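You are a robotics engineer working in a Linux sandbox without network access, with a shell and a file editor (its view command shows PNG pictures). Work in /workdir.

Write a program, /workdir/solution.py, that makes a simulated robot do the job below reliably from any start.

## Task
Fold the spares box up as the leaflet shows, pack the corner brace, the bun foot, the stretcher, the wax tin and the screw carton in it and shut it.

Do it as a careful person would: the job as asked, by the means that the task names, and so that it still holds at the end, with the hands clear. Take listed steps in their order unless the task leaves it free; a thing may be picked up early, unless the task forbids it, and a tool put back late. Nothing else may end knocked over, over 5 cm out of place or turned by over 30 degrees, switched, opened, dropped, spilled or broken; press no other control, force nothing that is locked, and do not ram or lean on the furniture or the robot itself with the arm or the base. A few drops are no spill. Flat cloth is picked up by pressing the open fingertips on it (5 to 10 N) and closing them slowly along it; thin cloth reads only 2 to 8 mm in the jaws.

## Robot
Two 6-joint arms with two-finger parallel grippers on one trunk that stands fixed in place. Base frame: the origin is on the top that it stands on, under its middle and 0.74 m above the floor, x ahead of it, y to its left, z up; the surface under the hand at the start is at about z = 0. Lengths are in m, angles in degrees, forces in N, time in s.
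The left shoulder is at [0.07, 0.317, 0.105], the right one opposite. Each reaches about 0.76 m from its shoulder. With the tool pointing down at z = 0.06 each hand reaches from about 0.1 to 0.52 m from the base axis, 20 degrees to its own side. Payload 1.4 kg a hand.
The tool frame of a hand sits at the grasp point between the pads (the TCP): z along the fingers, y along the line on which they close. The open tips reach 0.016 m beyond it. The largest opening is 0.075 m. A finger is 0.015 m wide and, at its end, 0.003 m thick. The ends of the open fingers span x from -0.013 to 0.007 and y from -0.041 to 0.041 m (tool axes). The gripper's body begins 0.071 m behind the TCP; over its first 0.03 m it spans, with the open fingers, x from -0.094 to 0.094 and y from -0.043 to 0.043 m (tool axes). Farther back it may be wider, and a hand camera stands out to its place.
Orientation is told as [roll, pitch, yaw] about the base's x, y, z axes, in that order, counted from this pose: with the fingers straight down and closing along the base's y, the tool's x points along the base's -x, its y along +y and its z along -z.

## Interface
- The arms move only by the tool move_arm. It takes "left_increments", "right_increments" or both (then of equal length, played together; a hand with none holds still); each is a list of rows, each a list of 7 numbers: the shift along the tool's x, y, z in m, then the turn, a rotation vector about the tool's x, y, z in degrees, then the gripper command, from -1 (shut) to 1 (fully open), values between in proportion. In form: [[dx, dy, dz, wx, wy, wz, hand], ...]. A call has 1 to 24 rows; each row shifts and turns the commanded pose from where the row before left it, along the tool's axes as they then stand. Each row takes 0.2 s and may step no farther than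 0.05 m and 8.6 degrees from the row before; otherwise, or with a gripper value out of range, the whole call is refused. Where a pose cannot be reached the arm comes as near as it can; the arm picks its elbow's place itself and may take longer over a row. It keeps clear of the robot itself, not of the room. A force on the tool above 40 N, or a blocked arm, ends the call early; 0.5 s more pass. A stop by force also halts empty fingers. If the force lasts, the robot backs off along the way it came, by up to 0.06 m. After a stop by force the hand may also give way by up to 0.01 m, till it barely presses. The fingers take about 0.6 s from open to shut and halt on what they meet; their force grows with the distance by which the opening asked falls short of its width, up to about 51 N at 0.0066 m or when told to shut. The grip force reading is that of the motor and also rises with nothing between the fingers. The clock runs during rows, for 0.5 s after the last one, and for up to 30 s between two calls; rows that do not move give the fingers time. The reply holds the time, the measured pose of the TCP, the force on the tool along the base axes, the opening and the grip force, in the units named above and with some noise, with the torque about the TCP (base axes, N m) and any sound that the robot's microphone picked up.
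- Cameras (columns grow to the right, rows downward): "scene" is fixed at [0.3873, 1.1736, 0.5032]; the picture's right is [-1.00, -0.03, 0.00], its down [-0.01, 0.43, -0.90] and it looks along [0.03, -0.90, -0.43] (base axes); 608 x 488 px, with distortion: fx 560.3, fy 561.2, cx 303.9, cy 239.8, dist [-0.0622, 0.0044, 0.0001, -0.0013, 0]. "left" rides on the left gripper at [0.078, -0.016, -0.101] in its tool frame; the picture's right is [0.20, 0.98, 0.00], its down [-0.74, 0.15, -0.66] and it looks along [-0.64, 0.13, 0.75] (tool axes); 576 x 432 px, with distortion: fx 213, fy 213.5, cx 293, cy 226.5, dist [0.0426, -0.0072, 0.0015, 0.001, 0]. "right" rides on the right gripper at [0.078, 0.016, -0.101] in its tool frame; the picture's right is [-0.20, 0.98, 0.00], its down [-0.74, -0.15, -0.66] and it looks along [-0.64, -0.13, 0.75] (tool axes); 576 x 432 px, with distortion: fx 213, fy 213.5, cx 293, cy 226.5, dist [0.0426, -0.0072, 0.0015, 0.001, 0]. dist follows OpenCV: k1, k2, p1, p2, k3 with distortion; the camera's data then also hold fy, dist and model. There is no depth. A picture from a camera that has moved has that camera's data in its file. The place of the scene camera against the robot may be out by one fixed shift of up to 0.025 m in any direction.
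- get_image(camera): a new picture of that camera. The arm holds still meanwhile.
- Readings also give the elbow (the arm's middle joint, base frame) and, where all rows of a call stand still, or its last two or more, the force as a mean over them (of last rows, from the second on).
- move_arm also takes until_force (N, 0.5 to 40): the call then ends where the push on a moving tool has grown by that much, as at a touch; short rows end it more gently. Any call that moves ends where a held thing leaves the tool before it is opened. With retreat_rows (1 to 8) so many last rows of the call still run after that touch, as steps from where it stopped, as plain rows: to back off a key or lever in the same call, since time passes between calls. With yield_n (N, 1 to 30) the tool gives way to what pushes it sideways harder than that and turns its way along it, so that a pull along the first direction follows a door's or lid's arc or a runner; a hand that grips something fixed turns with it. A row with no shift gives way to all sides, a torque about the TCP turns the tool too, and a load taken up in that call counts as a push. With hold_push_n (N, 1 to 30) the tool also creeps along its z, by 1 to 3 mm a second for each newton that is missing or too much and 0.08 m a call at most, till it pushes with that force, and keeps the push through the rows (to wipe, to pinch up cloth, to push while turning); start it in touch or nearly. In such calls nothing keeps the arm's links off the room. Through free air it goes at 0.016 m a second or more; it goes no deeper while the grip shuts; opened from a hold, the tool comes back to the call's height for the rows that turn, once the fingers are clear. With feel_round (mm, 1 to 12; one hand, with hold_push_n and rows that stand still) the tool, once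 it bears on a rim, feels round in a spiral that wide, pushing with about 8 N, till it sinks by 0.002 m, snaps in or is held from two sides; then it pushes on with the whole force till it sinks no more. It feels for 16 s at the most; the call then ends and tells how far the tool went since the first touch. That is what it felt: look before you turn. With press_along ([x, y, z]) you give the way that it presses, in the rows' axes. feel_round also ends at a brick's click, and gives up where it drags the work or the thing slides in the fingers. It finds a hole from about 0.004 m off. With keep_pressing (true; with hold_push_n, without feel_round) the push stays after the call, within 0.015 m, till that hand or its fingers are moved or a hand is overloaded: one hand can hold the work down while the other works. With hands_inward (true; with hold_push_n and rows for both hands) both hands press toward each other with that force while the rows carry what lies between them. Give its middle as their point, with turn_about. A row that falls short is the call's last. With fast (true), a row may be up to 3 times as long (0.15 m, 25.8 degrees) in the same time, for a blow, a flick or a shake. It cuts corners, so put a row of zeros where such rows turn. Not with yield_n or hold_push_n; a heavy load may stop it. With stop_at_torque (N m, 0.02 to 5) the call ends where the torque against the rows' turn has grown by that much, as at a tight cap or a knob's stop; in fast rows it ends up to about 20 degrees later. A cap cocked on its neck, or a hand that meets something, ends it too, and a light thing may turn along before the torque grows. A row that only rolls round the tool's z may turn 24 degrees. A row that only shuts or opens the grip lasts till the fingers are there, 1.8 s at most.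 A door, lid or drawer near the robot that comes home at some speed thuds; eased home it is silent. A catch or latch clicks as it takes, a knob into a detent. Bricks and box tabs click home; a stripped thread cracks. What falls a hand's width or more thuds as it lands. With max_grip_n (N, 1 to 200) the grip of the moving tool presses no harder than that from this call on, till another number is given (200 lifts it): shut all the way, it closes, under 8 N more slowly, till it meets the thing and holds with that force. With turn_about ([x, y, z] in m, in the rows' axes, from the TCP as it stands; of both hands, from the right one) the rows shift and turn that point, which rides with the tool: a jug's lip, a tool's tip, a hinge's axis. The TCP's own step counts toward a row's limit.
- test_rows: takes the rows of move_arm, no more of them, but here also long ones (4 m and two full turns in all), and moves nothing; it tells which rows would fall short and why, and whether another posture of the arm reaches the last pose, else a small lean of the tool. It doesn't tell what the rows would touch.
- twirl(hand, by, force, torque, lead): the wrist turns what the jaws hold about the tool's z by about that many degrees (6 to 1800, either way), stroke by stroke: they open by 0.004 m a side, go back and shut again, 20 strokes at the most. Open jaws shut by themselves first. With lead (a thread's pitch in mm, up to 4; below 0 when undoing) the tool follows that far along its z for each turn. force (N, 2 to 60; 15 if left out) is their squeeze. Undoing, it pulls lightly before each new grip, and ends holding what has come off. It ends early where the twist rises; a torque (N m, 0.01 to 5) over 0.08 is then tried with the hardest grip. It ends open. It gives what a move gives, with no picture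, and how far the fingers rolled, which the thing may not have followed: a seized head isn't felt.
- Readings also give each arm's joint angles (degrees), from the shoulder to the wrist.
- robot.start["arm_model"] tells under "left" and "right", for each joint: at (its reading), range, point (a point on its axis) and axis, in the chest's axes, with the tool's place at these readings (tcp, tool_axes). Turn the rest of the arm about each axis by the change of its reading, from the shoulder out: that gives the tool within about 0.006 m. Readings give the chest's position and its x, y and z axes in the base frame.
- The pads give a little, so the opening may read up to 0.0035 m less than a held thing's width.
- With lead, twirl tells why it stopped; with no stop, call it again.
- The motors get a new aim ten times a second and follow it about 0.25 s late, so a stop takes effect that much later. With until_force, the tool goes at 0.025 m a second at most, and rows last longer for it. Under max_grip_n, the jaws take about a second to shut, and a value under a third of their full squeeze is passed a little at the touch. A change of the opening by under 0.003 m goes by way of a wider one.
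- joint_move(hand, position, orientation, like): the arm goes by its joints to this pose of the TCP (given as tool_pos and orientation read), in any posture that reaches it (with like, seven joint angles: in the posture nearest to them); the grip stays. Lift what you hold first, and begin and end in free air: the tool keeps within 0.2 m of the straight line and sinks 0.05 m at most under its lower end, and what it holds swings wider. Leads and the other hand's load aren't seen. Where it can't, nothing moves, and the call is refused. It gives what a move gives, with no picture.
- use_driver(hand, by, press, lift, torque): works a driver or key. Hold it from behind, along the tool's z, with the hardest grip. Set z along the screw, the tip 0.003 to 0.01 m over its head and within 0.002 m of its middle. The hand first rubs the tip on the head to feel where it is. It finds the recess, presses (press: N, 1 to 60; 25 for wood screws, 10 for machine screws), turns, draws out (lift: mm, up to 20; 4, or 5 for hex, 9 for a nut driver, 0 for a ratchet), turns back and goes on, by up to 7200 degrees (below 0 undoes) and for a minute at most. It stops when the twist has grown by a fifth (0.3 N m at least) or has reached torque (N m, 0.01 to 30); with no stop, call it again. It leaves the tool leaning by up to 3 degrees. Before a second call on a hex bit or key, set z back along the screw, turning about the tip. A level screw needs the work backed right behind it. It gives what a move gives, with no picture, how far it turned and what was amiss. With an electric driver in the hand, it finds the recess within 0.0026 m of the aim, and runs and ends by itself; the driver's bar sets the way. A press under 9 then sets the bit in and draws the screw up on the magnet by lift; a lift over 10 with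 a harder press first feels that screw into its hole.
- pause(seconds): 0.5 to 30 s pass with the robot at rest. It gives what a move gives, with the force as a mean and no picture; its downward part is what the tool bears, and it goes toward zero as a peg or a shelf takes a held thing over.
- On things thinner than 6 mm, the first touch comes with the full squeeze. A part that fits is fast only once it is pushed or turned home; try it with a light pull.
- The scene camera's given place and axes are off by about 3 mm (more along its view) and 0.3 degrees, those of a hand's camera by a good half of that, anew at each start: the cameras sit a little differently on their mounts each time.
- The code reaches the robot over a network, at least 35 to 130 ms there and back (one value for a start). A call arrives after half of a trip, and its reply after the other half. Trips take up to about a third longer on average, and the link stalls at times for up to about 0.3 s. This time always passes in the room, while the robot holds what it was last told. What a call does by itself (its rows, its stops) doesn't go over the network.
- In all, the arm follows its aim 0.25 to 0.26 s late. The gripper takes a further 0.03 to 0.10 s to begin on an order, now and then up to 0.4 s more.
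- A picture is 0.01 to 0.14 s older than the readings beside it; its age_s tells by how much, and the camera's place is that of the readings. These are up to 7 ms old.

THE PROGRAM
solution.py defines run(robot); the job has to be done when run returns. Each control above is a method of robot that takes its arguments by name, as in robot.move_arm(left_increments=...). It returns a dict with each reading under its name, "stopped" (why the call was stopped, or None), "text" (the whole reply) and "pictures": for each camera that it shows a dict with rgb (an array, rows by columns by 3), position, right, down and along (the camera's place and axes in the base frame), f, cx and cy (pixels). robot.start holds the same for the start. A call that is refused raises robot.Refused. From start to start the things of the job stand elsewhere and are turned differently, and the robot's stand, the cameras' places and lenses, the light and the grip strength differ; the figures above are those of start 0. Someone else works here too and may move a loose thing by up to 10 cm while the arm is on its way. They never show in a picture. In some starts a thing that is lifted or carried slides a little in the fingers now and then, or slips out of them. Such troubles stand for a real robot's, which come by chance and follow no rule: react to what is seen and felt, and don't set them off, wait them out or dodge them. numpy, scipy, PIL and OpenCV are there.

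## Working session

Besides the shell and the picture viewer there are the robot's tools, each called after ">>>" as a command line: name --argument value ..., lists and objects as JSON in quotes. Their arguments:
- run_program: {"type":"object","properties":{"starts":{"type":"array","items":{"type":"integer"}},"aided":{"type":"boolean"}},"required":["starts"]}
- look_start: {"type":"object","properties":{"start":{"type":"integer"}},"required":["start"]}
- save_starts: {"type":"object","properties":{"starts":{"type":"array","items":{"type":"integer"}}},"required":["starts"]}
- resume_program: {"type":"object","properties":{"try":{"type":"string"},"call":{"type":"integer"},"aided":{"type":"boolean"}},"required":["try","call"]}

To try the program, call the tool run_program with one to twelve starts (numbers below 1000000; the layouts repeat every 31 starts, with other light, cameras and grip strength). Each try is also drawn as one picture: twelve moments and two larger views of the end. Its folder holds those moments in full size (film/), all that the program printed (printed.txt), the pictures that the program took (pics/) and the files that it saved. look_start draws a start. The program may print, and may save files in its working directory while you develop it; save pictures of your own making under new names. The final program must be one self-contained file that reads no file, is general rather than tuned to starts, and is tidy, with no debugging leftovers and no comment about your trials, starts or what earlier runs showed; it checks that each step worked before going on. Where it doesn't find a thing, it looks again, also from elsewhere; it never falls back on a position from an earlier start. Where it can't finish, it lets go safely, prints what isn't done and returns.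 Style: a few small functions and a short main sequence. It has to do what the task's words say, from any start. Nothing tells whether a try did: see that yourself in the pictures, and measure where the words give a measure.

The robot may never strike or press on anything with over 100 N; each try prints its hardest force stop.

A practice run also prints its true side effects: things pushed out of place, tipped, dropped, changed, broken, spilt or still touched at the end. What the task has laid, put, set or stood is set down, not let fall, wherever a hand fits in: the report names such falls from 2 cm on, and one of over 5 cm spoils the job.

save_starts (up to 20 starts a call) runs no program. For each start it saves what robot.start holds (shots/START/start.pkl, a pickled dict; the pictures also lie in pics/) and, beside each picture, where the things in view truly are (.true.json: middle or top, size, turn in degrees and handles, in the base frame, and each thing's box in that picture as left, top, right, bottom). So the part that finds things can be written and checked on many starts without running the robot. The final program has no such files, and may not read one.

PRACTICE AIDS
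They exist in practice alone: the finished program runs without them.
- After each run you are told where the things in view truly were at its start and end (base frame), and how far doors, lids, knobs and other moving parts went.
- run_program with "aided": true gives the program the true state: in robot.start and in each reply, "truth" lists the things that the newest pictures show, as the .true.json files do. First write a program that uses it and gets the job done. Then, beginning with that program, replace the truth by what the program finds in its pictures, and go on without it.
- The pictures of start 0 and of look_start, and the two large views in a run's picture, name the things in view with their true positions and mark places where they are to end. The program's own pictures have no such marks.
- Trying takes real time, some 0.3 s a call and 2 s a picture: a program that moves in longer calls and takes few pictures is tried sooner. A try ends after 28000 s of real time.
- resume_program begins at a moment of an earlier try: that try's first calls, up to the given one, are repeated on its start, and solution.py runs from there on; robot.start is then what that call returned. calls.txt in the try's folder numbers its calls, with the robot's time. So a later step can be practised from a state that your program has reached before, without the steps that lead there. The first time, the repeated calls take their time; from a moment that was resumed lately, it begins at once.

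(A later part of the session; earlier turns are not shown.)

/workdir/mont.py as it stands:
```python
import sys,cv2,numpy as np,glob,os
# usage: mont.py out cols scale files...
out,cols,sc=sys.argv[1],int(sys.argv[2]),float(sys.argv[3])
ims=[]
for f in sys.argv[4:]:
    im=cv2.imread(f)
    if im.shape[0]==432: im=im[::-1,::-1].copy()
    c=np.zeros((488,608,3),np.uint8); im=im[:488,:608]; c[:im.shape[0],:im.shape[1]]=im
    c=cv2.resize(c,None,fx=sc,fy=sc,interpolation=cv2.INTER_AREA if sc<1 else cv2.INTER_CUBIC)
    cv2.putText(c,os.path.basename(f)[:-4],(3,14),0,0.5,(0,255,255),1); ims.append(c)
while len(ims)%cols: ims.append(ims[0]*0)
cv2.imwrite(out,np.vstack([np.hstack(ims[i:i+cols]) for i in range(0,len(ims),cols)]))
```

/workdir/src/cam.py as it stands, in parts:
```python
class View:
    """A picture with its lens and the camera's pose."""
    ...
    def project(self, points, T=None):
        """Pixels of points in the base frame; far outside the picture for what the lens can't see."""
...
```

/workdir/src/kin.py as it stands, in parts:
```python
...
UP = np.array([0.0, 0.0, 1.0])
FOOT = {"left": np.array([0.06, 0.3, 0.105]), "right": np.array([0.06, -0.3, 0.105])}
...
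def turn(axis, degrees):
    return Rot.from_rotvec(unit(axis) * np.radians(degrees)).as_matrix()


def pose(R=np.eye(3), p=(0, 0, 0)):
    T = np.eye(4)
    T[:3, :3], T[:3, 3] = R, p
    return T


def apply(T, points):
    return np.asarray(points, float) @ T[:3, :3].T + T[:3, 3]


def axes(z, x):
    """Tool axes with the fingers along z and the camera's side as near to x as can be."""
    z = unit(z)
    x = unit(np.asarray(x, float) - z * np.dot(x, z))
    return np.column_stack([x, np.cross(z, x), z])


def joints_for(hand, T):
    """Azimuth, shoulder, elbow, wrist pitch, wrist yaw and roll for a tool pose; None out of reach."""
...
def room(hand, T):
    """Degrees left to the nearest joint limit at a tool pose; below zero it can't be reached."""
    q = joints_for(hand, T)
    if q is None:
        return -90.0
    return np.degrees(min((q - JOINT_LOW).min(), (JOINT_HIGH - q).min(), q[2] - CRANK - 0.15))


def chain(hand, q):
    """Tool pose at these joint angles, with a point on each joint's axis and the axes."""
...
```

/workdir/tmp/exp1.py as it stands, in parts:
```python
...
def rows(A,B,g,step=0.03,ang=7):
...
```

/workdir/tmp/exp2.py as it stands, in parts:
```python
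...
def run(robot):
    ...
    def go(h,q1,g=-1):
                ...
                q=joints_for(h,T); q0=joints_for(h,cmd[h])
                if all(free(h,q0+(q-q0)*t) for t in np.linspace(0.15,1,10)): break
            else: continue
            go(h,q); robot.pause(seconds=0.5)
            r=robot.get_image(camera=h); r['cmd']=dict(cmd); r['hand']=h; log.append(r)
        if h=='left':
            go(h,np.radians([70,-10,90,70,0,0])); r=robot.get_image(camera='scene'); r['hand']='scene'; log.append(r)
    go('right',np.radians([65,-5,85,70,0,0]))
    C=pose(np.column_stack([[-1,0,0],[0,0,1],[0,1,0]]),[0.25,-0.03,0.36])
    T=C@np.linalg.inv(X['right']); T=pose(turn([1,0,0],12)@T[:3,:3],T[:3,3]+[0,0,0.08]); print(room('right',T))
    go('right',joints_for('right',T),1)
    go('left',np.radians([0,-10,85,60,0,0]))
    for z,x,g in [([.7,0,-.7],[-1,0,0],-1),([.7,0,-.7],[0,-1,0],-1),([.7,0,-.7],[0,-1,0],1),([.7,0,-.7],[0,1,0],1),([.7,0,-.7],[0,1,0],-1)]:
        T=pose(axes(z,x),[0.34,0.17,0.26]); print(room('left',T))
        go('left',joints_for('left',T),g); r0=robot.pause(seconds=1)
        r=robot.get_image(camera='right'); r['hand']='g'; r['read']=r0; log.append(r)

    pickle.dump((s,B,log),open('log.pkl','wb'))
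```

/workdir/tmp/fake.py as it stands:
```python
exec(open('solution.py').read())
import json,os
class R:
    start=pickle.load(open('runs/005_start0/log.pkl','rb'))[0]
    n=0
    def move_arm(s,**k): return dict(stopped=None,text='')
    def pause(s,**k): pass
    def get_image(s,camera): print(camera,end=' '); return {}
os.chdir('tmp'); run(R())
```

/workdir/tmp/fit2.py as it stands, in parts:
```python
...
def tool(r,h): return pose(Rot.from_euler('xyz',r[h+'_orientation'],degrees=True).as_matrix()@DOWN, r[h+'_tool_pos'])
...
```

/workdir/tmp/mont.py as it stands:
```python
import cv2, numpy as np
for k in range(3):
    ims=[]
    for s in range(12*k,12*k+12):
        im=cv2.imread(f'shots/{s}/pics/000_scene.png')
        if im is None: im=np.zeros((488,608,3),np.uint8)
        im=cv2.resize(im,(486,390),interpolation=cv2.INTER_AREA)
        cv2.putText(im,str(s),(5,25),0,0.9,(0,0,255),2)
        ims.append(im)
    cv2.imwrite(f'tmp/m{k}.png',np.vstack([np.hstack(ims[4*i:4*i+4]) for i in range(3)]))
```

```bash
cd /workdir; python3 - <<'E'
s=open('tmp/exp2.py').read()
a=s.index("    C=pose(np.column_stack([[-1,0,0]"); b=s.index("    go('right',joints_for('right',T),1)")
s=s[:a]+"""    T=pose(axes([0,1,-.25],[0,0,-1]),[0.27,0.0,0.40]); print(room('right',T),(T@X['right'])[:3])
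"""+s[b:]
s=s.replace("[0.34,0.17,0.26]","[0.34,0.15,0.30]")
open('tmp/exp2.py','w').write(s)
E
cat src/kin.py src/cam.py tmp/exp2.py > solution.py; python3 tmp/fake.py
```

```text
scene right right right right right right right right right right right right right right right right right right right right right right 35.74069314139761 [[-0.97914147  0.15347405  0.1331454   0.253991  ]
 [ 0.04916    -0.45688805  0.88816474 -0.11614712]
 [ 0.19714279  0.87618436  0.43981325  0.3496563 ]]
16.482565968185305
right 3.216611088808758
right 3.216611088808758
right 17.87382439115136
right 17.87382439115136
right 
```

```bash
cd /workdir; python3 - <<'E'
s=open('tmp/exp2.py').read()
s=s.replace("T=pose(axes([0,1,-.25],[0,0,-1]),[0.27,0.0,0.40])","T=pose(axes([0.6,1,-.8],[0,0,-1]),[0.27,0.05,0.39])")
s=s.replace("[([.7,0,-.7],[-1,0,0],-1),([.7,0,-.7],[0,-1,0],-1),([.7,0,-.7],[0,-1,0],1),([.7,0,-.7],[0,1,0],1),([.7,0,-.7],[0,1,0],-1)]","[([.86,-.5,0],[0,0,-1],-1),([.86,-.5,0],[0,0,-1],1),([.86,-.5,0],[.5,.86,-.7],1),([.86,-.5,0],[.5,.86,-.7],-1),([.86,-.5,0],[-.5,-.86,-1.4],-1),([.86,-.5,0],[-.5,-.86,-1.4],1)]")
s=s.replace("[0.34,0.15,0.30]","[0.31,0.06,0.29]").replace("go('left',np.radians([0,-10,85,60,0,0]))","go('left',np.radians([0,-20,125,10,0,0]))")
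s=s.replace("(T@X['right'])[:3]","")
open('tmp/exp2.py','w').write(s)
E
cat src/kin.py src/cam.py tmp/exp2.py > solution.py; python3 tmp/fake.py
```

```text
scene right right right right right right right right right right right right right right right right right right right right right right 14.661917908614184
38.59075223689063
right 38.59075223689063
right 36.29874951901019
right 36.29874951901019
right 35.7952251473331
right 35.7952251473331
right 
```

>>> run_program --starts '[0,12]' --aided true

```text
start 0: the program ran to its end; ended at 112 s after 91 calls; force stops 0; side effects: none; picture: runs/006_start0/film.png
truly, at the start (base frame, m): spares box middle [0.322, 0.347, 0.002], turned 147.0 degrees; corner brace middle [0.435, 0.632, 0.016], turned -178.0 degrees; spares box inside top [0.321, 0.346, 0.003], turned 147.0 degrees; bun foot middle [0.523, 0.565, 0.014], turned -6.0 degrees; stretcher middle [0.657, 0.497, 0.011], turned -155.0 degrees; wax tin middle [0.284, -0.018, 0.011], turned -149.0 degrees; screw carton middle [0.14, -0.204, 0.013], turned -78.0 degrees; spares box right front ear middle [0.275, 0.509, 0.002], turned to -0.0 degrees (shut 90.0, open 0.0); spares box right side middle [0.215, 0.417, 0.002], turned to 0.0 degrees (shut 90.0, open 0.0); spares box right back ear middle [0.156, 0.325, 0.002], turned to 0.0 degrees (shut 90.0, open 0.0); tape measure middle [0.198, -0.071, 0.019], turned -49.0 degrees; spares box front wall middle [0.382, 0.439, 0.002], turned to -0.0 degrees (shut 90.0, open 0.0); spares box wall top middle [0.397, 0.463, 0.002], turned to -0.0 degrees (shut 90.0, open 0.0); spares box inner wall middle [0.413, 0.487, 0.002], turned to -0.0 degrees (shut 90.0, open 0.0); spares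 box back wall middle [0.262, 0.255, 0.002], turned to -0.0 degrees (shut 90.0, open 0.0); spares box right lid wing middle [0.105, 0.229, 0.002], turned to 0.0 degrees (shut 90.0, open 0.0)
truly, at the end (base frame, m): spares box middle [0.322, 0.347, 0.002], turned 147.0 degrees; corner brace middle [0.435, 0.632, 0.016], turned -178.0 degrees; spares box inside top [0.321, 0.346, 0.003], turned 147.0 degrees; bun foot middle [0.523, 0.565, 0.014], turned -6.0 degrees; stretcher middle [0.657, 0.497, 0.011], turned -155.0 degrees; wax tin middle [0.284, -0.018, 0.011], turned -149.0 degrees; screw carton middle [0.14, -0.204, 0.013], turned -78.0 degrees; spares box left lid wing middle [0.3, 0.101, 0.002], turned to 0.0 degrees (shut 90.0, open 0.0); tape measure middle [0.198, -0.071, 0.019], turned -49.0 degrees; spares box left back ear middle [0.368, 0.186, 0.002], turned to 0.0 degrees (shut 90.0, open 0.0); spares box lid middle [0.205, 0.168, 0.002], turned to 0.0 degrees (shut 90.0, open 0.0); spares box lid flap middle [0.15, 0.084, 0.002], turned to 0.0 degrees (shut 90.0, open 0.0); leaflet middle [0.579, 0.111, 0.133], turned -139.0 degrees; spares box back wall middle [0.262, 0.255, 0.002], turned to -0.0 degrees (shut 90.0, open 0.0); spares box left side middle [0.428, 0.278, 0.002], turned to 0.0 degrees (shut 90.0, open 0.0); spares box right lid wing middle [0.105, 0.229, 0.002], turned to 0.0 degrees (shut 90.0, open 0.0)
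truly, parts that move: spares box right front ear turns from 90 (shut) to 0 (open) degrees: -0 at the start, -0 to -0 on the way, -0 at the end; spares box right side turns from 90 (shut) to 0 (open) degrees: 0 at the start, 0 to 0 on the way, 0 at the end; spares box right back ear turns from 90 (shut) to 0 (open) degrees: 0 at the start, 0 to 0 on the way, 0 at the end; spares box front wall turns from 90 (shut) to 0 (open) degrees: -0 at the start, -0 to -0 on the way, -0 at the end; spares box wall top turns from 90 (shut) to 0 (open) degrees: -0 at the start, -0 to -0 on the way, -0 at the end; spares box inner wall turns from 90 (shut) to 0 (open) degrees: -0 at the start, -0 to -0 on the way, -0 at the end; spares box back wall turns from 90 (shut) to 0 (open) degrees: -0 at the start, -0 to -0 on the way, -0 at the end; spares box right lid wing turns from 90 (shut) to 0 (open) degrees: 0 at the start, 0 to 0 on the way, 0 at the end
14.661917908614184
38.59075223689063
38.59075223689063
36.29874951901019
36.29874951901019
35.7952251473331
35.7952251473331

start 12: the program ran to its end; ended at 110 s after 91 calls; force stops 0; side effects: none; picture: runs/006_start12/film.png
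truly, at the start (base frame, m): spares box middle [0.29, 0.249, 0.002], turned 135.0 degrees; corner brace middle [0.36, 0.546, 0.016], turned 82.0 degrees; spares box inside top [0.289, 0.248, 0.003], turned 135.0 degrees; bun foot middle [0.587, 0.372, 0.014], turned -113.0 degrees; stretcher middle [0.558, 0.469, 0.011], turned -125.0 degrees; wax tin middle [0.279, -0.292, 0.011], turned -35.0 degrees; screw carton middle [0.327, -0.146, 0.013], turned -122.0 degrees; spares box right front ear middle [0.277, 0.416, 0.002], turned to -0.0 degrees (shut 90.0, open 0.0); spares box right side middle [0.199, 0.338, 0.002], turned to 0.0 degrees (shut 90.0, open 0.0); tape measure middle [0.128, -0.141, 0.019], turned -49.0 degrees; spares box right back ear middle [0.123, 0.26, 0.002], turned to 0.0 degrees (shut 90.0, open 0.0); spares box front wall middle [0.367, 0.327, 0.002], turned to -0.0 degrees (shut 90.0, open 0.0); spares box wall top middle [0.387, 0.348, 0.002], turned to -0.0 degrees (shut 90.0, open 0.0); spares box left lid wing middle [0.221, 0.012, 0.002], turned to 0.0 degrees (shut 90.0, open 0.0); spares box inner wall middle [0.407, 0.368, 0.002], turned to -0.0 degrees (shut 90.0, open 0.0); spares box left back ear middle [0.304, 0.082, 0.002], turned to 0.0 degrees (shut 90.0, open 0.0)
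truly, at the end (base frame, m): spares box middle [0.29, 0.249, 0.002], turned 135.0 degrees; corner brace middle [0.36, 0.546, 0.016], turned 82.0 degrees; spares box inside top [0.289, 0.248, 0.003], turned 135.0 degrees; bun foot middle [0.587, 0.372, 0.014], turned -113.0 degrees; stretcher middle [0.558, 0.469, 0.011], turned -125.0 degrees; wax tin middle [0.279, -0.292, 0.011], turned -35.0 degrees; screw carton middle [0.327, -0.146, 0.013], turned -122.0 degrees; spares box left back ear middle [0.304, 0.082, 0.002], turned to 0.0 degrees (shut 90.0, open 0.0); leaflet middle [0.528, 0.038, 0.133], turned -132.0 degrees; spares box left lid wing middle [0.221, 0.012, 0.002], turned to 0.0 degrees (shut 90.0, open 0.0); spares box left side middle [0.381, 0.16, 0.002], turned to 0.0 degrees (shut 90.0, open 0.0); spares box back wall middle [0.213, 0.171, 0.002], turned to -0.0 degrees (shut 90.0, open 0.0); spares box lid middle [0.14, 0.096, 0.002], turned to 0.0 degrees (shut 90.0, open 0.0); spares box left front ear middle [0.458, 0.238, 0.002], turned to -0.0 degrees (shut 90.0, open 0.0); spares box lid flap middle [0.07, 0.025, 0.002], turned to 0.0 degrees (shut 90.0, open 0.0); tape measure middle [0.128, -0.141, 0.019], turned -49.0 degrees
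truly, parts that move: spares box right front ear turns from 90 (shut) to 0 (open) degrees: -0 at the start, -0 to -0 on the way, -0 at the end; spares box right side turns from 90 (shut) to 0 (open) degrees: 0 at the start, 0 to 0 on the way, 0 at the end; spares box right back ear turns from 90 (shut) to 0 (open) degrees: 0 at the start, 0 to 0 on the way, 0 at the end; spares box front wall turns from 90 (shut) to 0 (open) degrees: -0 at the start, -0 to -0 on the way, -0 at the end; spares box wall top turns from 90 (shut) to 0 (open) degrees: -0 at the start, -0 to -0 on the way, -0 at the end; spares box left lid wing turns from 90 (shut) to 0 (open) degrees: 0 at the start, 0 to 0 on the way, 0 at the end; spares box inner wall turns from 90 (shut) to 0 (open) degrees: -0 at the start, -0 to -0 on the way, -0 at the end; spares box left back ear turns from 90 (shut) to 0 (open) degrees: 0 at the start, 0 to 0 on the way, 0 at the end
14.661917908614184
38.59075223689063
38.59075223689063
36.29874951901019
36.29874951901019
35.7952251473331
35.7952251473331
```

```bash
cd /workdir; python3 tmp/fit2.py runs/006_start0/log.pkl right | head -2;  python3 tmp/fit2.py runs/006_start12/log.pkl right | head -2; python3 mont.py tmp/a.png 3 1 $(ls runs/006_start12/pics/*right.png | tail -6)
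```

```text
right off [-0.4  -0.16  0.49 -0.48  2.04  3.87] sag deg/Nm [ 0.    0.06 -0.03  0.37  0.26  0.33] cam [-0.14 -0.07 -0.06] [ 0.6  1.1 -3.5] box [-1.6 -1.2  5.7] rms [0.19 0.17 0.13 0.24 0.16 0.36]
seg [-0.5  1.   0.   0.  -0.1  1.3  1.   0.9  0.8  0.  -2.8 -1.5 -0.2  0.  -0.   0.  -0.3 -0.   0.5  0.   0.2 -0.   0.  -0.8  0.  -0.3 -1.1 -1.7  0.7]
right off [ 0.69  0.02  0.49 -1.2  -1.29 -5.08] sag deg/Nm [ 0.    0.05 -0.02  0.38  0.46  0.33] cam [-0.03  0.09  0.05] [ 0.  -0.7  4.6] box [13.9  1.6 -1.5] rms [0.18 0.11 0.1  0.12 0.1  0.24]
seg [ 0.6  1.5  0.   0.   1.   1.5  0.7  0.3 -0.1  0.  -1.9 -0.8  0.   0.   0.2  0.   0.1  0.2  0.1  0.   0.5 -0.3  0.  -0.9  0.  -0.5 -1.1 -0.4  0.5]
```

View /workdir/tmp/a.png

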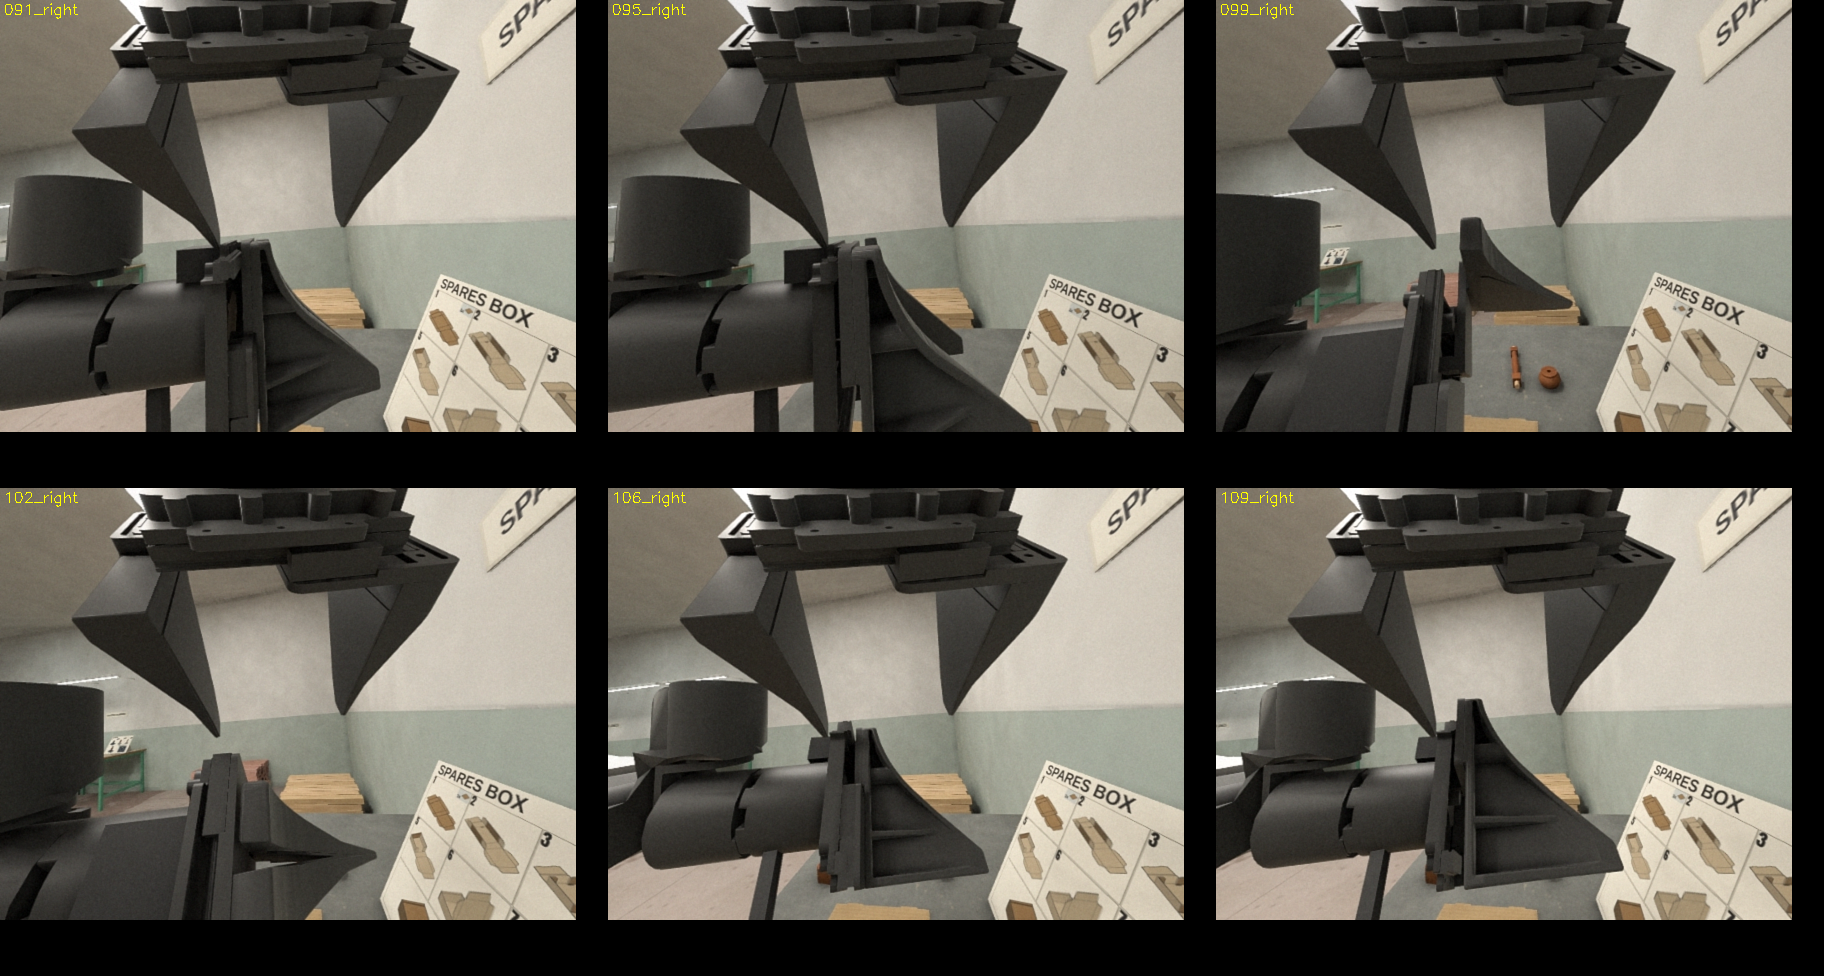

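```bash
cd /workdir; cat > tmp/grip.py <<'E'
__name__='x'
exec(open('tmp/fit2.py').read())
s,B0,log=pickle.load(open('runs/006_start12/log.pkl','rb'))
off={'left':np.radians([-0.04,0.42,-0.4,1.3,0.31,-0.36]),'right':np.radians([0.69,0.3,0.39,-1.0,-1.29,-5.08])}
X={h:np.linalg.inv(tool(s,h))@View(s['pictures'][h]).T for h in FOOT}
G=[r for r in log if r['hand']=='g']
ims=[]
def rect(V,C,T,ax,o):
    a,z=np.meshgrid(np.arange(-110,50,.333),np.arange(-130,30,.333))
    if ax=='y': a=a+30
    P=np.stack([a,0*a+o,z] if ax=='x' else [0*a+o,a,z],-1)/1000
    px=V.project(apply(T,P),C).astype(np.float32)
    im=cv2.remap((255*(V.rgb[...,::-1]/255)**.55).astype(np.uint8),px[...,0],px[...,1],cv2.INTER_CUBIC)
    for k in range(-120,90,20):
        x=int((k-a[0,0])*3); y=int((k+130)*3)
        cv2.line(im,(x,0),(x,999),(0,0,255) if k==0 else (255,100,0)); cv2.line(im,(0,y),(999,y),(0,0,255) if k==0 else (255,100,0))
    ims.append(im)
for i,ax,o in [(0,'x',0),(4,'x',0),(3,'y',-10)]:
    r=G[i]; V=View(r['pictures']['right']); T={h:chain(h,joints_for(h,tool(r['read'],h))+off[h])[0] for h in FOOT}
    rect(V,T['right']@X['right'],T['left'],ax,o)
V=View(s['pictures']['left']); rect(V,X['left'],np.eye(4),'y',5); rect(V,X['left'],np.eye(4),'x',37.5)
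V=View(log[0]['pictures']['scene']); V=View(log[3]['pictures']['right']); rect(V,X['right'],np.eye(4),'y',5)
cv2.imwrite('tmp/a.png',np.vstack([np.hstack(ims[:3]),np.hstack(ims[3:])]))
E
python3 tmp/grip.py
```

```text
(no output)
```

View /workdir/tmp/a.png

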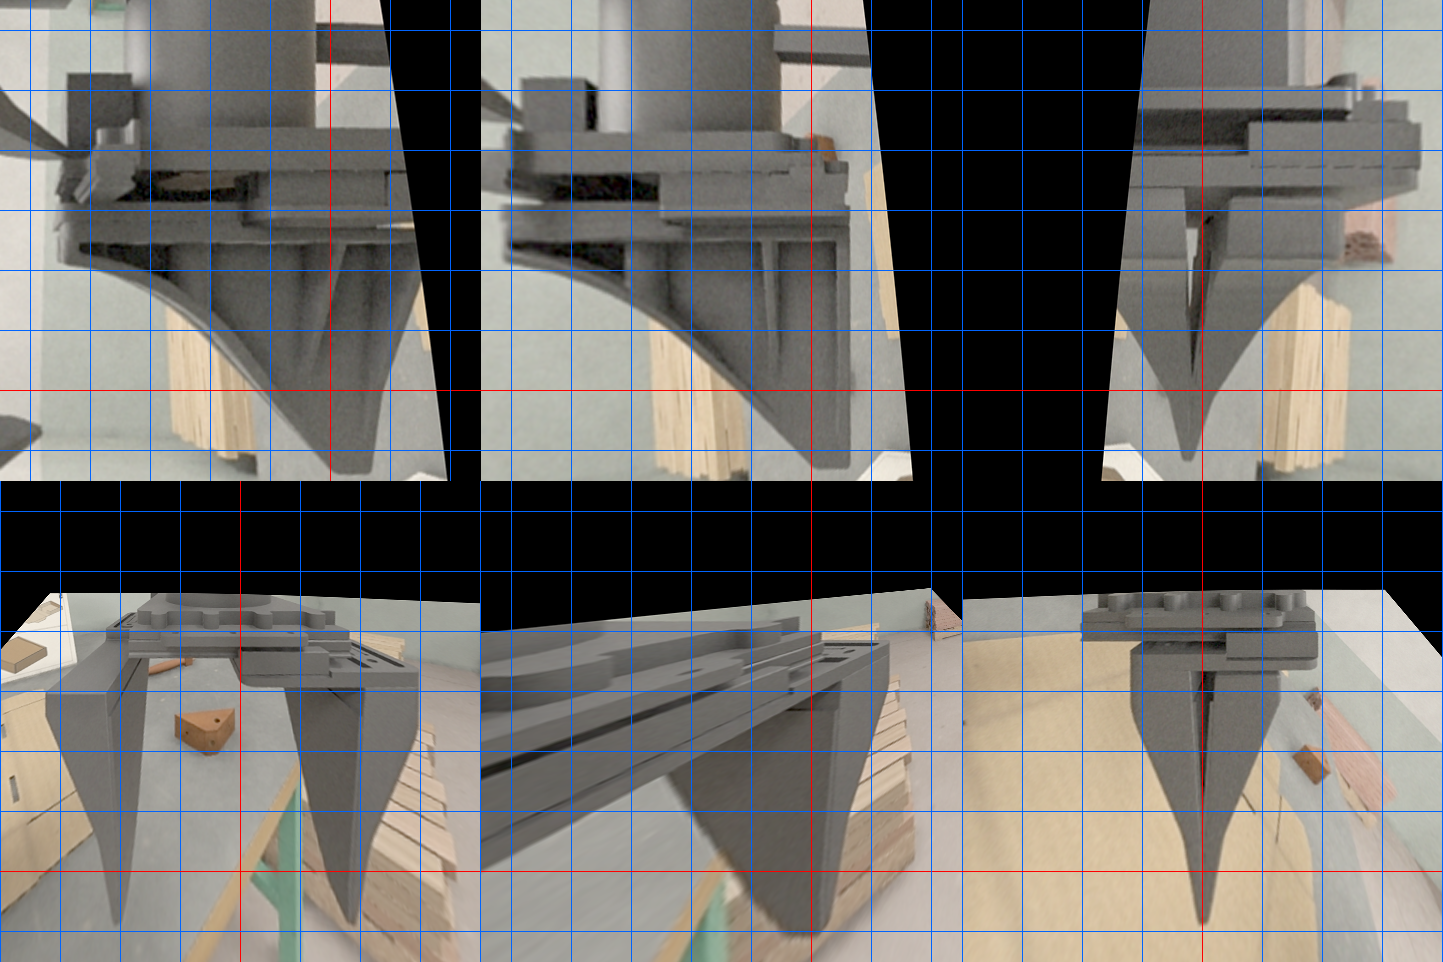

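```bash
cd /workdir; cat > tmp/lib.py <<'E'
import pickle
np.set_printoptions(suppress=True,linewidth=200,precision=1)
DOWN = np.diag([-1., 1, -1])
TIP=pose(p=[0,0,0.016]); inv=np.linalg.inv
def tool(r,h): return pose(Rot.from_euler('xyz',r[h+'_orientation'],degrees=True).as_matrix()@DOWN, r[h+'_tool_pos'])
def flat(x,y,a): return pose(turn(UP,a),[x,y,0])
OFF={'left':np.radians([0.32,-0.16,0.43,-1.3,-1.02,1.92]),'right':np.radians([-0.4,0.2,0.33,0.0,2.04,3.87])}
def between(A,B,t): return pose(A[:3,:3]@Rot.from_rotvec(Rot.from_matrix(A[:3,:3].T@B[:3,:3]).as_rotvec()*t).as_matrix(),A[:3,3]+(B[:3,3]-A[:3,3])*t)
def gap(A,B): return np.linalg.norm(A[:3,3]-B[:3,3]),np.degrees(Rot.from_matrix(A[:3,:3].T@B[:3,:3]).magnitude())
SH={'right front ear':'RFE','right back ear':'RBE','left front ear':'LFE','left back ear':'LBE','right side':'RS','left side':'LS','front wall':'FW','wall top':'WT','inner wall':'IW','back wall':'BW','lid':'LID','lid flap':'FL','right lid wing':'RW','left lid wing':'LW'}
class Rig:
    def __init__(s,robot):
        s.robot=robot; s.r=robot.start if 'left_tool_pos' in robot.start else robot.pause(seconds=0.5)
        s.cmd={h:tool(s.r,h) for h in FOOT}; s.w={h:s.r[h+'_width'] for h in FOOT}; s.T={}; s.note(s.r)
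    def note(s,r):
        s.tr={t['name']:t for t in r.get('truth',[])}; s.T.update(s.tr)
    def B(s):
        t=s.T['spares box']; return flat(*t['centre'][:2],t['yaw']+180)
    def true(s,h,T): return chain(h,joints_for(h,T)+OFF[h])[0]@TIP
    def read(s,h,T): return chain(h,joints_for(h,T@inv(TIP))-OFF[h])[0]
    def at(s,h): return s.true(h,tool(s.r,h))
    def aim(s,h): return s.true(h,s.cmd[h])
    def send(s,paths,**k):
        n=max(len(p) for p in paths.values()); rows={}
        for h,p in paths.items():
            p=list(p)+[p[-1]]*(n-len(p)); rows[h]=[]
            for T,w in p:
                if room(h,T@inv(TIP))<0: raise Exception(f'reach {h} {T[:3,3]*1000} {joints_for(h,T@inv(TIP))}')
                C=s.read(h,T); d=inv(s.cmd[h])@C; s.cmd[h]=C; s.w[h]=w
                rows[h].append([*map(float,d[:3,3]),*map(float,Rot.from_matrix(d[:3,:3]).as_rotvec(degrees=True)),float(np.clip(w/0.0375-1,-1,1))])
        for i in range(0,n,24):
            s.r=s.robot.move_arm(**{h+'_increments':v[i:i+24] for h,v in rows.items()},**k); s.note(s.r)
            ex=[l for l in s.r['text'].split('\n') if not l.startswith(('left_','right_','chest','time_s')) and 'allow a turn' not in l]
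            if ex: print('   !',ex)
            if s.r['stopped']:
                for h in paths: s.cmd[h]=tool(s.r,h)
                break
    def line(s,h,Ts,w=None,step=0.02,ang=6):
        A=s.aim(h); out=[]; w=s.w[h] if w is None else w
        for T in Ts:
            d,a=gap(A,T); n=int(max(1,np.ceil(d/step),np.ceil(a/ang)))
            out+=[(between(A,T,i/n),w) for i in range(1,n+1)]; A=T
        return out
    def go(s,h,*Ts,w=None,step=0.02,**k): s.send({h:s.line(h,Ts,w,step)},**k)
    def jgo(s,h,T,w=None):
        q0=joints_for(h,s.aim(h)@inv(TIP)); q1=joints_for(h,T@inv(TIP)) if np.ndim(T)==2 else np.radians(T)
        n=int(np.ceil(np.degrees(np.linalg.norm(q1-q0))/5))+1
        s.go(h,*[chain(h,q0+(q1-q0)*i/n)[0]@TIP for i in range(1,n+1)],w=w,step=0.045)
    def shot(s,*cs):
        for c in cs: s.note(s.robot.get_image(camera=c))
    def wait(s,t): s.r=s.robot.pause(seconds=t); s.note(s.r)
    def say(s,tag,*hs):
        o=f'{tag} t{s.r["time_s"]:.0f}'; Bi=inv(s.B())
        for h in hs: o+=f' {h[0]}{(Bi@s.at(h))[:3,3]*1000} e{Bi[:3,:3]@(s.at(h)-s.aim(h))[:3,3]*1000} F{Bi[:3,:3]@s.r[h+"_contact_force"]} w{s.r[h+"_width"]*1000:.0f}'
        t=s.T['spares box']
        print(o,t['centre'],t['yaw'],t['tilt'],' '.join(f"{SH[n[11:]]}{t['now']:.0f}" for n,t in s.tr.items() if abs(t.get('now',0))>0.9))
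def mm(*p): return np.array(p,float)/1000
def dirn(az,el): az,el=np.radians([az,el]); return np.array([np.cos(az)*np.cos(el),np.sin(az)*np.cos(el),-np.sin(el)])
E
cat > tmp/exp3.py <<'E'
def run(robot):
    g=Rig(robot); B=g.B(); L,R='left','right'
    P=lambda p,Rm:B@pose(Rm,mm(*p))
    D=axes([0,0,-1],[-1,0,0])
    g.jgo(L,P([0,0,60],D),w=0)
    for z in [10,6,3,0,-3,-6,-10]:
        g.go(L,P([0,0,z],D)); g.say(f'z{z}',L)
    g.wait(1); g.say('wait',L)
    g.go(L,P([0,0,-10],D)); g.say('again',L)
    g.go(L,P([0,0,20],D),w=0.075); g.say('up',L)
    g.go(L,P([0,0,-5],D)); g.say('down',L)
    D2=turn(UP,-10)@D
    g.go(L,P([15,-60,-5],D2),step=0.008); g.say('drag',L)
    g.go(L,P([15,-60,80],D2)); g.say('up',L)
    B=g.B()
    # right holds the base near the back
    g.jgo(R,[25,-15,85,70,0,0]); g.jgo(R,[65,-5,85,70,0,0])
    S=axes([-0.0,0,-1],[0,-1,0])
    g.jgo(L,P([165,40,60],S),w=0)
    H=axes(dirn(105,50),[0,0,-1])
    g.jgo(R,P([0,-110,60],H),w=0.075); g.go(R,P([0,-110,-15],H)); g.say('hold',R)
    g.go(L,P([162,40,-1],S)); g.say('beside',L); g.shot('right','scene')
    for u in [156,152,148,144]:
        g.go(L,P([u,40,-1],S)); g.say(f'u{u}',L)
    for a in [5,10,20,30,45,60]:
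        g.go(L,P([101.5+43*np.cos(np.radians(a)),40,48*np.sin(np.radians(a))],S)); g.say(f'a{a}',L)
    g.shot('right','left','scene')
E
cat src/kin.py src/cam.py tmp/lib.py tmp/exp3.py > solution.py
```

```text
(no output)
```

>>> run_program --starts '[0]' --aided true

```text
start 0: the program ran to its end; ended at 41 s after 35 calls; force stops 0; side effects: spares back is still touched; picture: runs/007_start0/film.png
truly, at the start (base frame, m): spares box middle [0.322, 0.347, 0.002], turned 147.0 degrees; corner brace middle [0.435, 0.632, 0.016], turned -178.0 degrees; spares box inside top [0.321, 0.346, 0.003], turned 147.0 degrees; bun foot middle [0.523, 0.565, 0.014], turned -6.0 degrees; stretcher middle [0.657, 0.497, 0.011], turned -155.0 degrees; wax tin middle [0.284, -0.018, 0.011], turned -149.0 degrees; screw carton middle [0.14, -0.204, 0.013], turned -78.0 degrees; spares box right front ear middle [0.275, 0.509, 0.002], turned to -0.0 degrees (shut 90.0, open 0.0); spares box right side middle [0.215, 0.417, 0.002], turned to 0.0 degrees (shut 90.0, open 0.0); spares box right back ear middle [0.156, 0.325, 0.002], turned to 0.0 degrees (shut 90.0, open 0.0); tape measure middle [0.198, -0.071, 0.019], turned -49.0 degrees; spares box front wall middle [0.382, 0.439, 0.002], turned to -0.0 degrees (shut 90.0, open 0.0); spares box wall top middle [0.397, 0.463, 0.002], turned to -0.0 degrees (shut 90.0, open 0.0); spares box inner wall middle [0.413, 0.487, 0.002], turned to -0.0 degrees (shut 90.0, open 0.0); spares box back wall middle [0.262, 0.255, 0.002], turned to -0.0 degrees (shut 90.0, open 0.0); spares box right lid wing middle [0.105, 0.229, 0.002], turned to 0.0 degrees (shut 90.0, open 0.0)
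truly, at the end (base frame, m): spares box middle [0.313, 0.327, 0.002], turned 146.0 degrees; corner brace middle [0.435, 0.632, 0.016], turned -178.0 degrees; spares box inside top [0.312, 0.326, 0.003], turned 146.0 degrees; bun foot middle [0.523, 0.565, 0.014], turned -6.0 degrees; stretcher middle [0.657, 0.497, 0.011], turned -155.0 degrees; wax tin middle [0.284, -0.018, 0.011], turned -149.0 degrees; screw carton middle [0.14, -0.204, 0.013], turned -78.0 degrees; spares box back wall middle [0.252, 0.236, 0.002], turned to 0.0 degrees (shut 90.0, open 0.0); spares box left side middle [0.418, 0.256, 0.002], turned to 1.3 degrees (shut 90.0, open 0.0); spares box lid middle [0.193, 0.149, 0.002], turned to 0.0 degrees (shut 90.0, open 0.0); spares box left front ear middle [0.479, 0.348, 0.002], turned to -0.0 degrees (shut 90.0, open 0.0); spares box left back ear middle [0.357, 0.165, 0.002], turned to 0.2 degrees (shut 90.0, open 0.0); spares box right back ear middle [0.146, 0.307, 0.002], turned to 0.3 degrees (shut 90.0, open 0.0); spares box left lid wing middle [0.289, 0.081, 0.002], turned to 0.1 degrees (shut 90.0, open 0.0); spares box right lid wing middle [0.095, 0.211, 0.002], turned to 0.0 degrees (shut 90.0, open 0.0); spares box front wall middle [0.374, 0.418, 0.002], turned to 0.1 degrees (shut 90.0, open 0.0)
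truly, parts that move: spares box right front ear turns from 90 (shut) to 0 (open) degrees: -0 at the start, -0 to -0 on the way, 0 at the end; spares box right side turns from 90 (shut) to 0 (open) degrees: 0 at the start, 0 to 0.1 on the way, 0.1 at the end; spares box right back ear turns from 90 (shut) to 0 (open) degrees: 0 at the start, 0 to 0.3 on the way, 0.3 at the end; spares box front wall turns from 90 (shut) to 0 (open) degrees: -0 at the start, -0 to 0.1 on the way, 0.1 at the end; spares box wall top turns from 90 (shut) to 0 (open) degrees: -0 at the start, -0 to -0 on the way, 0 at the end; spares box inner wall turns from 90 (shut) to 0 (open) degrees: -0 at the start, -0 to -0 on the way, -0 at the end; spares box back wall turns from 90 (shut) to 0 (open) degrees: -0 at the start, -0 to 0.3 on the way, 0 at the end; spares box right lid wing turns from 90 (shut) to 0 (open) degrees: 0 at the start, 0 to 0 on the way, 0 at the end
z10 t4 l[-0.1  1.  11.5] e[-0.1  1.   1.5] F[-1.1  0.2 -0.2] w0 [0.322, 0.347, 0.002] 147.0 0 
z6 t5 l[0.  0.4 6.9] e[0.  0.4 0.9] F[-0.1 -0.2  0.3] w0 [0.322, 0.347, 0.002] 147.0 0 
z3 t6 l[0.4 0.8 4.4] e[0.4 0.8 1.4] F[-0.1  0.7 -0.3] w0 [0.322, 0.347, 0.002] 147.0 0 
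z0 t7 l[0.4 0.3 1.2] e[0.4 0.3 1.2] F[-0.2  0.3 -0.1] w0 [0.322, 0.347, 0.002] 147.0 0 
z-3 t8 l[0.6 0.6 0.9] e[0.6 0.6 3.9] F[-1.3 -0.   1.9] w0 [0.322, 0.347, 0.002] 147.0 0 
z-6 t8 l[0.9 0.4 0.7] e[0.9 0.4 6.7] F[ 0.9 -0.8  4.4] w0 [0.322, 0.347, 0.002] 147.0 0 
z-10 t9 l[0.5 0.5 0.6] e[ 0.5  0.5 10.6] F[ 1.2 -0.3 10.8] w0 [0.322, 0.347, 0.002] 147.0 0 
wait t11 l[0.5 0.6 0.7] e[ 0.5  0.6 10.7] F[ 0.3 -0.5  8.4] w0 [0.322, 0.347, 0.002] 147.0 0 
again t11 l[0.5 0.6 0.7] e[ 0.5  0.6 10.7] F[1.2 0.8 7.4] w0 [0.322, 0.347, 0.002] 147.0 0 
up t12 l[-1.6  1.2 17.6] e[-1.9 -0.2 -2.4] F[-1.   0.5 -0.7] w75 [0.321, 0.346, 0.002] 147.0 0 
down t13 l[0.3 2.4 0.9] e[0.  1.  5.9] F[0.  1.6 6.8] w74 [0.321, 0.346, 0.002] 147.0 0 
drag t15 l[ 12.8 -20.1   3.2] e[ 3.  12.5  8.2] F[-1.   1.8  3.5] w74 [0.312, 0.321, 0.002] 146.0 0 
up t17 l[  8.5 -30.4  78.2] e[-1.5  0.8 -1.8] F[-1.1  0.4 -0.6] w75 [0.311, 0.32, 0.002] 146.0 0 
hold t32 r[  -1.7 -104.5   10.8] e[-3.4 11.6 25.8] F[-0.3  0.5  3.7] w75 [0.313, 0.326, 0.002] 146.0 0 
beside t33 l[165.5  33.9   0.7] e[1.8 0.  1.7] F[ 0.9 -0.2  1. ] w0 [0.313, 0.326, 0.002] 146.0 0 
u156 t34 l[160.7  33.3  -1.3] e[ 3.  -0.6 -0.3] F[2.1 1.  1.1] w0 [0.313, 0.326, 0.002] 146.0 0 
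u152 t35 l[158.2  34.3  -1.3] e[ 4.5  0.4 -0.3] F[1.5 1.  0.6] w0 [0.313, 0.326, 0.002] 146.0 0 
u148 t35 l[156.8  34.   -1.5] e[ 7.1  0.1 -0.5] F[2.1 1.  1.1] w0 [0.313, 0.326, 0.002] 146.0 0 
u144 t36 l[156.1  34.5  -1.4] e[10.4  0.6 -0.4] F[2.7 1.  1.4] w0 [0.313, 0.326, 0.002] 146.0 0 
a5 t37 l[156.   33.1   0.6] e[ 9.4  0.1 -3.6] F[ 2.7  0.  -1.5] w0 [0.313, 0.327, 0.002] 146.0 0 LS1
a10 t38 l[150.9  31.    4.4] e[ 4.8 -2.1 -4. ] F[0.2 0.3 0.3] w0 [0.313, 0.327, 0.002] 146.0 0 LS1
a20 t38 l[144.8  30.1  13.2] e[ 0.6 -3.  -3.2] F[-0.1 -0.7  0. ] w0 [0.313, 0.327, 0.002] 146.0 0 LS1
a30 t39 l[142.1  30.4  19.9] e[ 1.1 -2.7 -4.1] F[0.6 0.3 0.1] w0 [0.313, 0.327, 0.002] 146.0 0 LS1
a45 t40 l[136.4  31.2  31.7] e[ 2.2 -1.9 -2.3] F[-1.3 -1.8 -0.1] w0 [0.313, 0.327, 0.002] 146.0 0 LS1
a60 t41 l[128.   32.6  39.6] e[ 2.8 -0.5 -1.9] F[1.4 0.6 0.6] w0 [0.313, 0.327, 0.002] 146.0 0 LS1
```

```bash
cd /workdir; python3 - <<'E'
s=open('tmp/lib.py').read()
s=s.replace("TIP=pose(p=[0,0,0.016])","TIP=pose(p=[0,0,0.018]); KJ=np.array([80,80,80,40,10,10.])")
s=s.replace("s.T={}; s.note","s.T={}; s.log=[]; s.note")
s=s.replace("            ex=[","            s.log.append((dict(s.cmd),s.r)); pickle.dump(s.log,open('log.pkl','wb'))\n            ex=[")
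s+='''
def load(h,T,F,at=(0,0,0)):
    q=joints_for(h,T@inv(TIP)); _,p,a=chain(h,q)
    return chain(h,q+np.cross(a,apply(T,at)-p)@np.array(F,float)/KJ)[0]@TIP
'''
open('tmp/lib.py','w').write(s)
E
cat > tmp/exp3.py <<'E'
def run(robot):
    g=Rig(robot); B=g.B(); L,R='left','right'
    P=lambda p,Rm,F=(0,0,0),h=L:load(h,B@pose(Rm,mm(*p)),B[:3,:3]@F)
    D=axes([0,0,-1],[-1,0,0])
    g.jgo(L,P([0,0,60],D),w=0.06)
    g.go(L,P([0,0,3],D,[0,0,-8])); g.say('down',L)
    for k in range(1,5):
        g.go(L,P([-10*k,0,3],D,[0,0,-8]),step=0.005); g.say('drag',L)
    for k in range(1,5):
        g.go(L,P([-35,-12*k,3],D,[0,0,-8]),step=0.005); g.say('drag',L)
    for k in range(1,4):
        g.go(L,P([-35,-40,3],turn(UP,-4*k)@D,[0,0,-8]),step=0.005); g.say('turn',L)
    g.go(L,P([-35,-40,80],D)); g.say('up',L)
    B=g.B()
    # right holds the base near the back
    g.jgo(R,[25,-15,85,70,0,0]); g.jgo(R,[65,-5,85,70,0,0])
    S=axes([-0.4,0,-1],[0,-1,0])
    g.jgo(L,P([165,40,60],S),w=0)
    H=axes(dirn(115,55),[0,0,-1])
    g.jgo(R,P([0,-110,60],H,h=R),w=0.075); g.go(R,P([0,-110,6],H,h=R),P([0,-110,6],H,[0,0,-15],h=R)); g.say('hold',R)
    B=g.B()
    g.go(L,P([162,40,1],S,[0,0,-1.5])); g.say('beside',L); g.shot('right','scene')
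    for f in [0,3,6]:
        g.go(L,P([155,40,1],S,[-f,0,-1.5])); g.say(f'f{f}',L)
    for a in [0,5,10,15,20,30,45,60]:
        c,s=np.cos(np.radians(a)),np.sin(np.radians(a))
        g.go(L,P([103.5+51.5*c,40,1+51.5*s],S,[-6*c,0,-6*s*0.5]),step=0.004); g.say(f'a{a}',L)
    g.shot('right','left','scene')
E
cat src/kin.py src/cam.py tmp/lib.py tmp/exp3.py > solution.py
```

```text
(no output)
```

>>> run_program --starts '[0]' --aided true

```text
start 0: the program crashed; ended at 22 s after 16 calls; force stops 0; side effects: none; picture: runs/008_start0/film.png
truly, at the start (base frame, m): spares box middle [0.322, 0.347, 0.002], turned 147.0 degrees; corner brace middle [0.435, 0.632, 0.016], turned -178.0 degrees; spares box inside top [0.321, 0.346, 0.003], turned 147.0 degrees; bun foot middle [0.523, 0.565, 0.014], turned -6.0 degrees; stretcher middle [0.657, 0.497, 0.011], turned -155.0 degrees; wax tin middle [0.284, -0.018, 0.011], turned -149.0 degrees; screw carton middle [0.14, -0.204, 0.013], turned -78.0 degrees; spares box right front ear middle [0.275, 0.509, 0.002], turned to -0.0 degrees (shut 90.0, open 0.0); spares box right side middle [0.215, 0.417, 0.002], turned to 0.0 degrees (shut 90.0, open 0.0); spares box right back ear middle [0.156, 0.325, 0.002], turned to 0.0 degrees (shut 90.0, open 0.0); tape measure middle [0.198, -0.071, 0.019], turned -49.0 degrees; spares box front wall middle [0.382, 0.439, 0.002], turned to -0.0 degrees (shut 90.0, open 0.0); spares box wall top middle [0.397, 0.463, 0.002], turned to -0.0 degrees (shut 90.0, open 0.0); spares box inner wall middle [0.413, 0.487, 0.002], turned to -0.0 degrees (shut 90.0, open 0.0); spares box back wall middle [0.262, 0.255, 0.002], turned to -0.0 degrees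 (shut 90.0, open 0.0); spares box right lid wing middle [0.105, 0.229, 0.002], turned to 0.0 degrees (shut 90.0, open 0.0)
truly, at the end (base frame, m): spares box middle [0.291, 0.337, 0.002], turned 149.0 degrees; corner brace middle [0.435, 0.632, 0.016], turned -178.0 degrees; spares box inside top [0.29, 0.336, 0.003], turned 149.0 degrees; bun foot middle [0.523, 0.565, 0.014], turned -6.0 degrees; stretcher middle [0.657, 0.497, 0.011], turned -155.0 degrees; wax tin middle [0.284, -0.018, 0.011], turned -149.0 degrees; screw carton middle [0.14, -0.204, 0.013], turned -78.0 degrees; spares box back wall middle [0.234, 0.243, 0.002], turned to 0.0 degrees (shut 90.0, open 0.0); spares box right side middle [0.182, 0.403, 0.002], turned to 0.1 degrees (shut 90.0, open 0.0); spares box front wall middle [0.348, 0.431, 0.002], turned to -0.0 degrees (shut 90.0, open 0.0); spares box right back ear middle [0.126, 0.31, 0.002], turned to 0.0 degrees (shut 90.0, open 0.0); spares box left side middle [0.399, 0.271, 0.002], turned to 0.1 degrees (shut 90.0, open 0.0); spares box wall top middle [0.363, 0.455, 0.002], turned to 0.0 degrees (shut 90.0, open 0.0); spares box right front ear middle [0.24, 0.497, 0.002], turned to 0.0 degrees (shut 90.0, open 0.0); spares box left back ear middle [0.342, 0.178, 0.002], turned to 0.1 degrees (shut 90.0, open 0.0); spares box inner wall middle [0.378, 0.48, 0.002], turned to 0.0 degrees (shut 90.0, open 0.0)
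truly, parts that move: spares box right front ear turns from 90 (shut) to 0 (open) degrees: -0 at the start, -0 to -0 on the way, 0 at the end; spares box right side turns from 90 (shut) to 0 (open) degrees: 0 at the start, 0 to 0.1 on the way, 0.1 at the end; spares box right back ear turns from 90 (shut) to 0 (open) degrees: 0 at the start, 0 to 0 on the way, 0 at the end; spares box front wall turns from 90 (shut) to 0 (open) degrees: -0 at the start, -0 to -0 on the way, -0 at the end; spares box wall top turns from 90 (shut) to 0 (open) degrees: -0 at the start, -0 to -0 on the way, 0 at the end; spares box inner wall turns from 90 (shut) to 0 (open) degrees: -0 at the start, -0 to -0 on the way, 0 at the end; spares box back wall turns from 90 (shut) to 0 (open) degrees: -0 at the start, -0 to -0 on the way, 0 at the end; spares box right lid wing turns from 90 (shut) to 0 (open) degrees: 0 at the start, 0 to 0 on the way, 0 at the end
down t5 l[-4.  -6.4 -0.6] e[-0.1  1.6  6.8] F[-0.2 -0.8  7.8] w60 [0.322, 0.347, 0.002] 147.0 0 
drag t6 l[-5.5 -5.5 -0.6] e[8.2 2.6 6.4] F[ 2.2 -1.4  5.7] w60 [0.322, 0.347, 0.002] 147.0 0 
drag t7 l[-6.9 -6.  -0.7] e[12.6  4.5  6. ] F[3.9 0.1 4.3] w60 [0.32, 0.351, 0.002] 147.0 0 
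drag t8 l[-9.3 -6.  -0.7] e[15.2  6.4  5.8] F[1.8 0.3 2.4] w60 [0.317, 0.355, 0.002] 147.0 0 
drag t9 l[-13.5  -5.8  -0.8] e[14.7  6.9  5.4] F[2.2 0.6 2.6] w60 [0.312, 0.359, 0.002] 148.0 0 
drag t10 l[-12.4  -8.6  -0.2] e[10.7 13.   5.7] F[1.  1.4 3. ] w60 [0.31, 0.357, 0.002] 148.0 0 
drag t11 l[-12.3 -11.3  -0.5] e[ 9.4 13.6  5. ] F[2.1 4.5 5.2] w60 [0.304, 0.351, 0.002] 148.0 0 
drag t12 l[-11.5 -14.4  -0.2] e[ 8.4 12.5  4.9] F[1.  2.5 3.4] w60 [0.297, 0.344, 0.002] 148.0 0 
drag t13 l[-12.2 -18.1  -0.4] e[ 7.3 10.9  4.3] F[0.7 2.4 2.9] w60 [0.291, 0.337, 0.002] 149.0 0 
turn t14 l[-11.5 -17.2  -0.9] e[7.6 4.5 4.2] F[ 0.5 -0.9  3. ] w60 [0.291, 0.337, 0.002] 149.0 0 
turn t15 l[-13.2 -17.7  -0.7] e[5.9 4.2 4.4] F[ 1.1 -0.1  3. ] w60 [0.291, 0.337, 0.002] 149.0 0 
turn t16 l[-14.7 -17.6  -0.7] e[4.5 4.6 4.6] F[1.1 1.  4.9] w60 [0.291, 0.337, 0.002] 149.0 0 
up t17 l[-15.7 -15.3  78.4] e[-0.7 -1.1 -1.6] F[-0.9 -0.4 -0.9] w60 [0.291, 0.337, 0.002] 149.0 0 
Traceback (most recent call last):
  File "solution.py", line 190, in run
    g.jgo(L,P([165,40,60],S),w=0)
            ~^^^^^^^^^^^^^^^
  File "solution.py", line 175, in <lambda>
    P=lambda p,Rm,F=(0,0,0),h=L:load(h,B@pose(Rm,mm(*p)),B[:3,:3]@F)
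                                ~~~~^^^^^^^^^^^^^^^^^^^^^^^^^^^^^^^^
  File "solution.py", line 171, in load
    q=joints_for(h,T@inv(TIP)); _,p,a=chain(h,q)
                                      ~~~~~^^^^^
  File "solution.py", line 69, in chain
    out = np.array([np.cos(q[0]), np.sin(q[0]), 0])
                           ~^^^
TypeError: 'NoneType' object is not subscriptable
```

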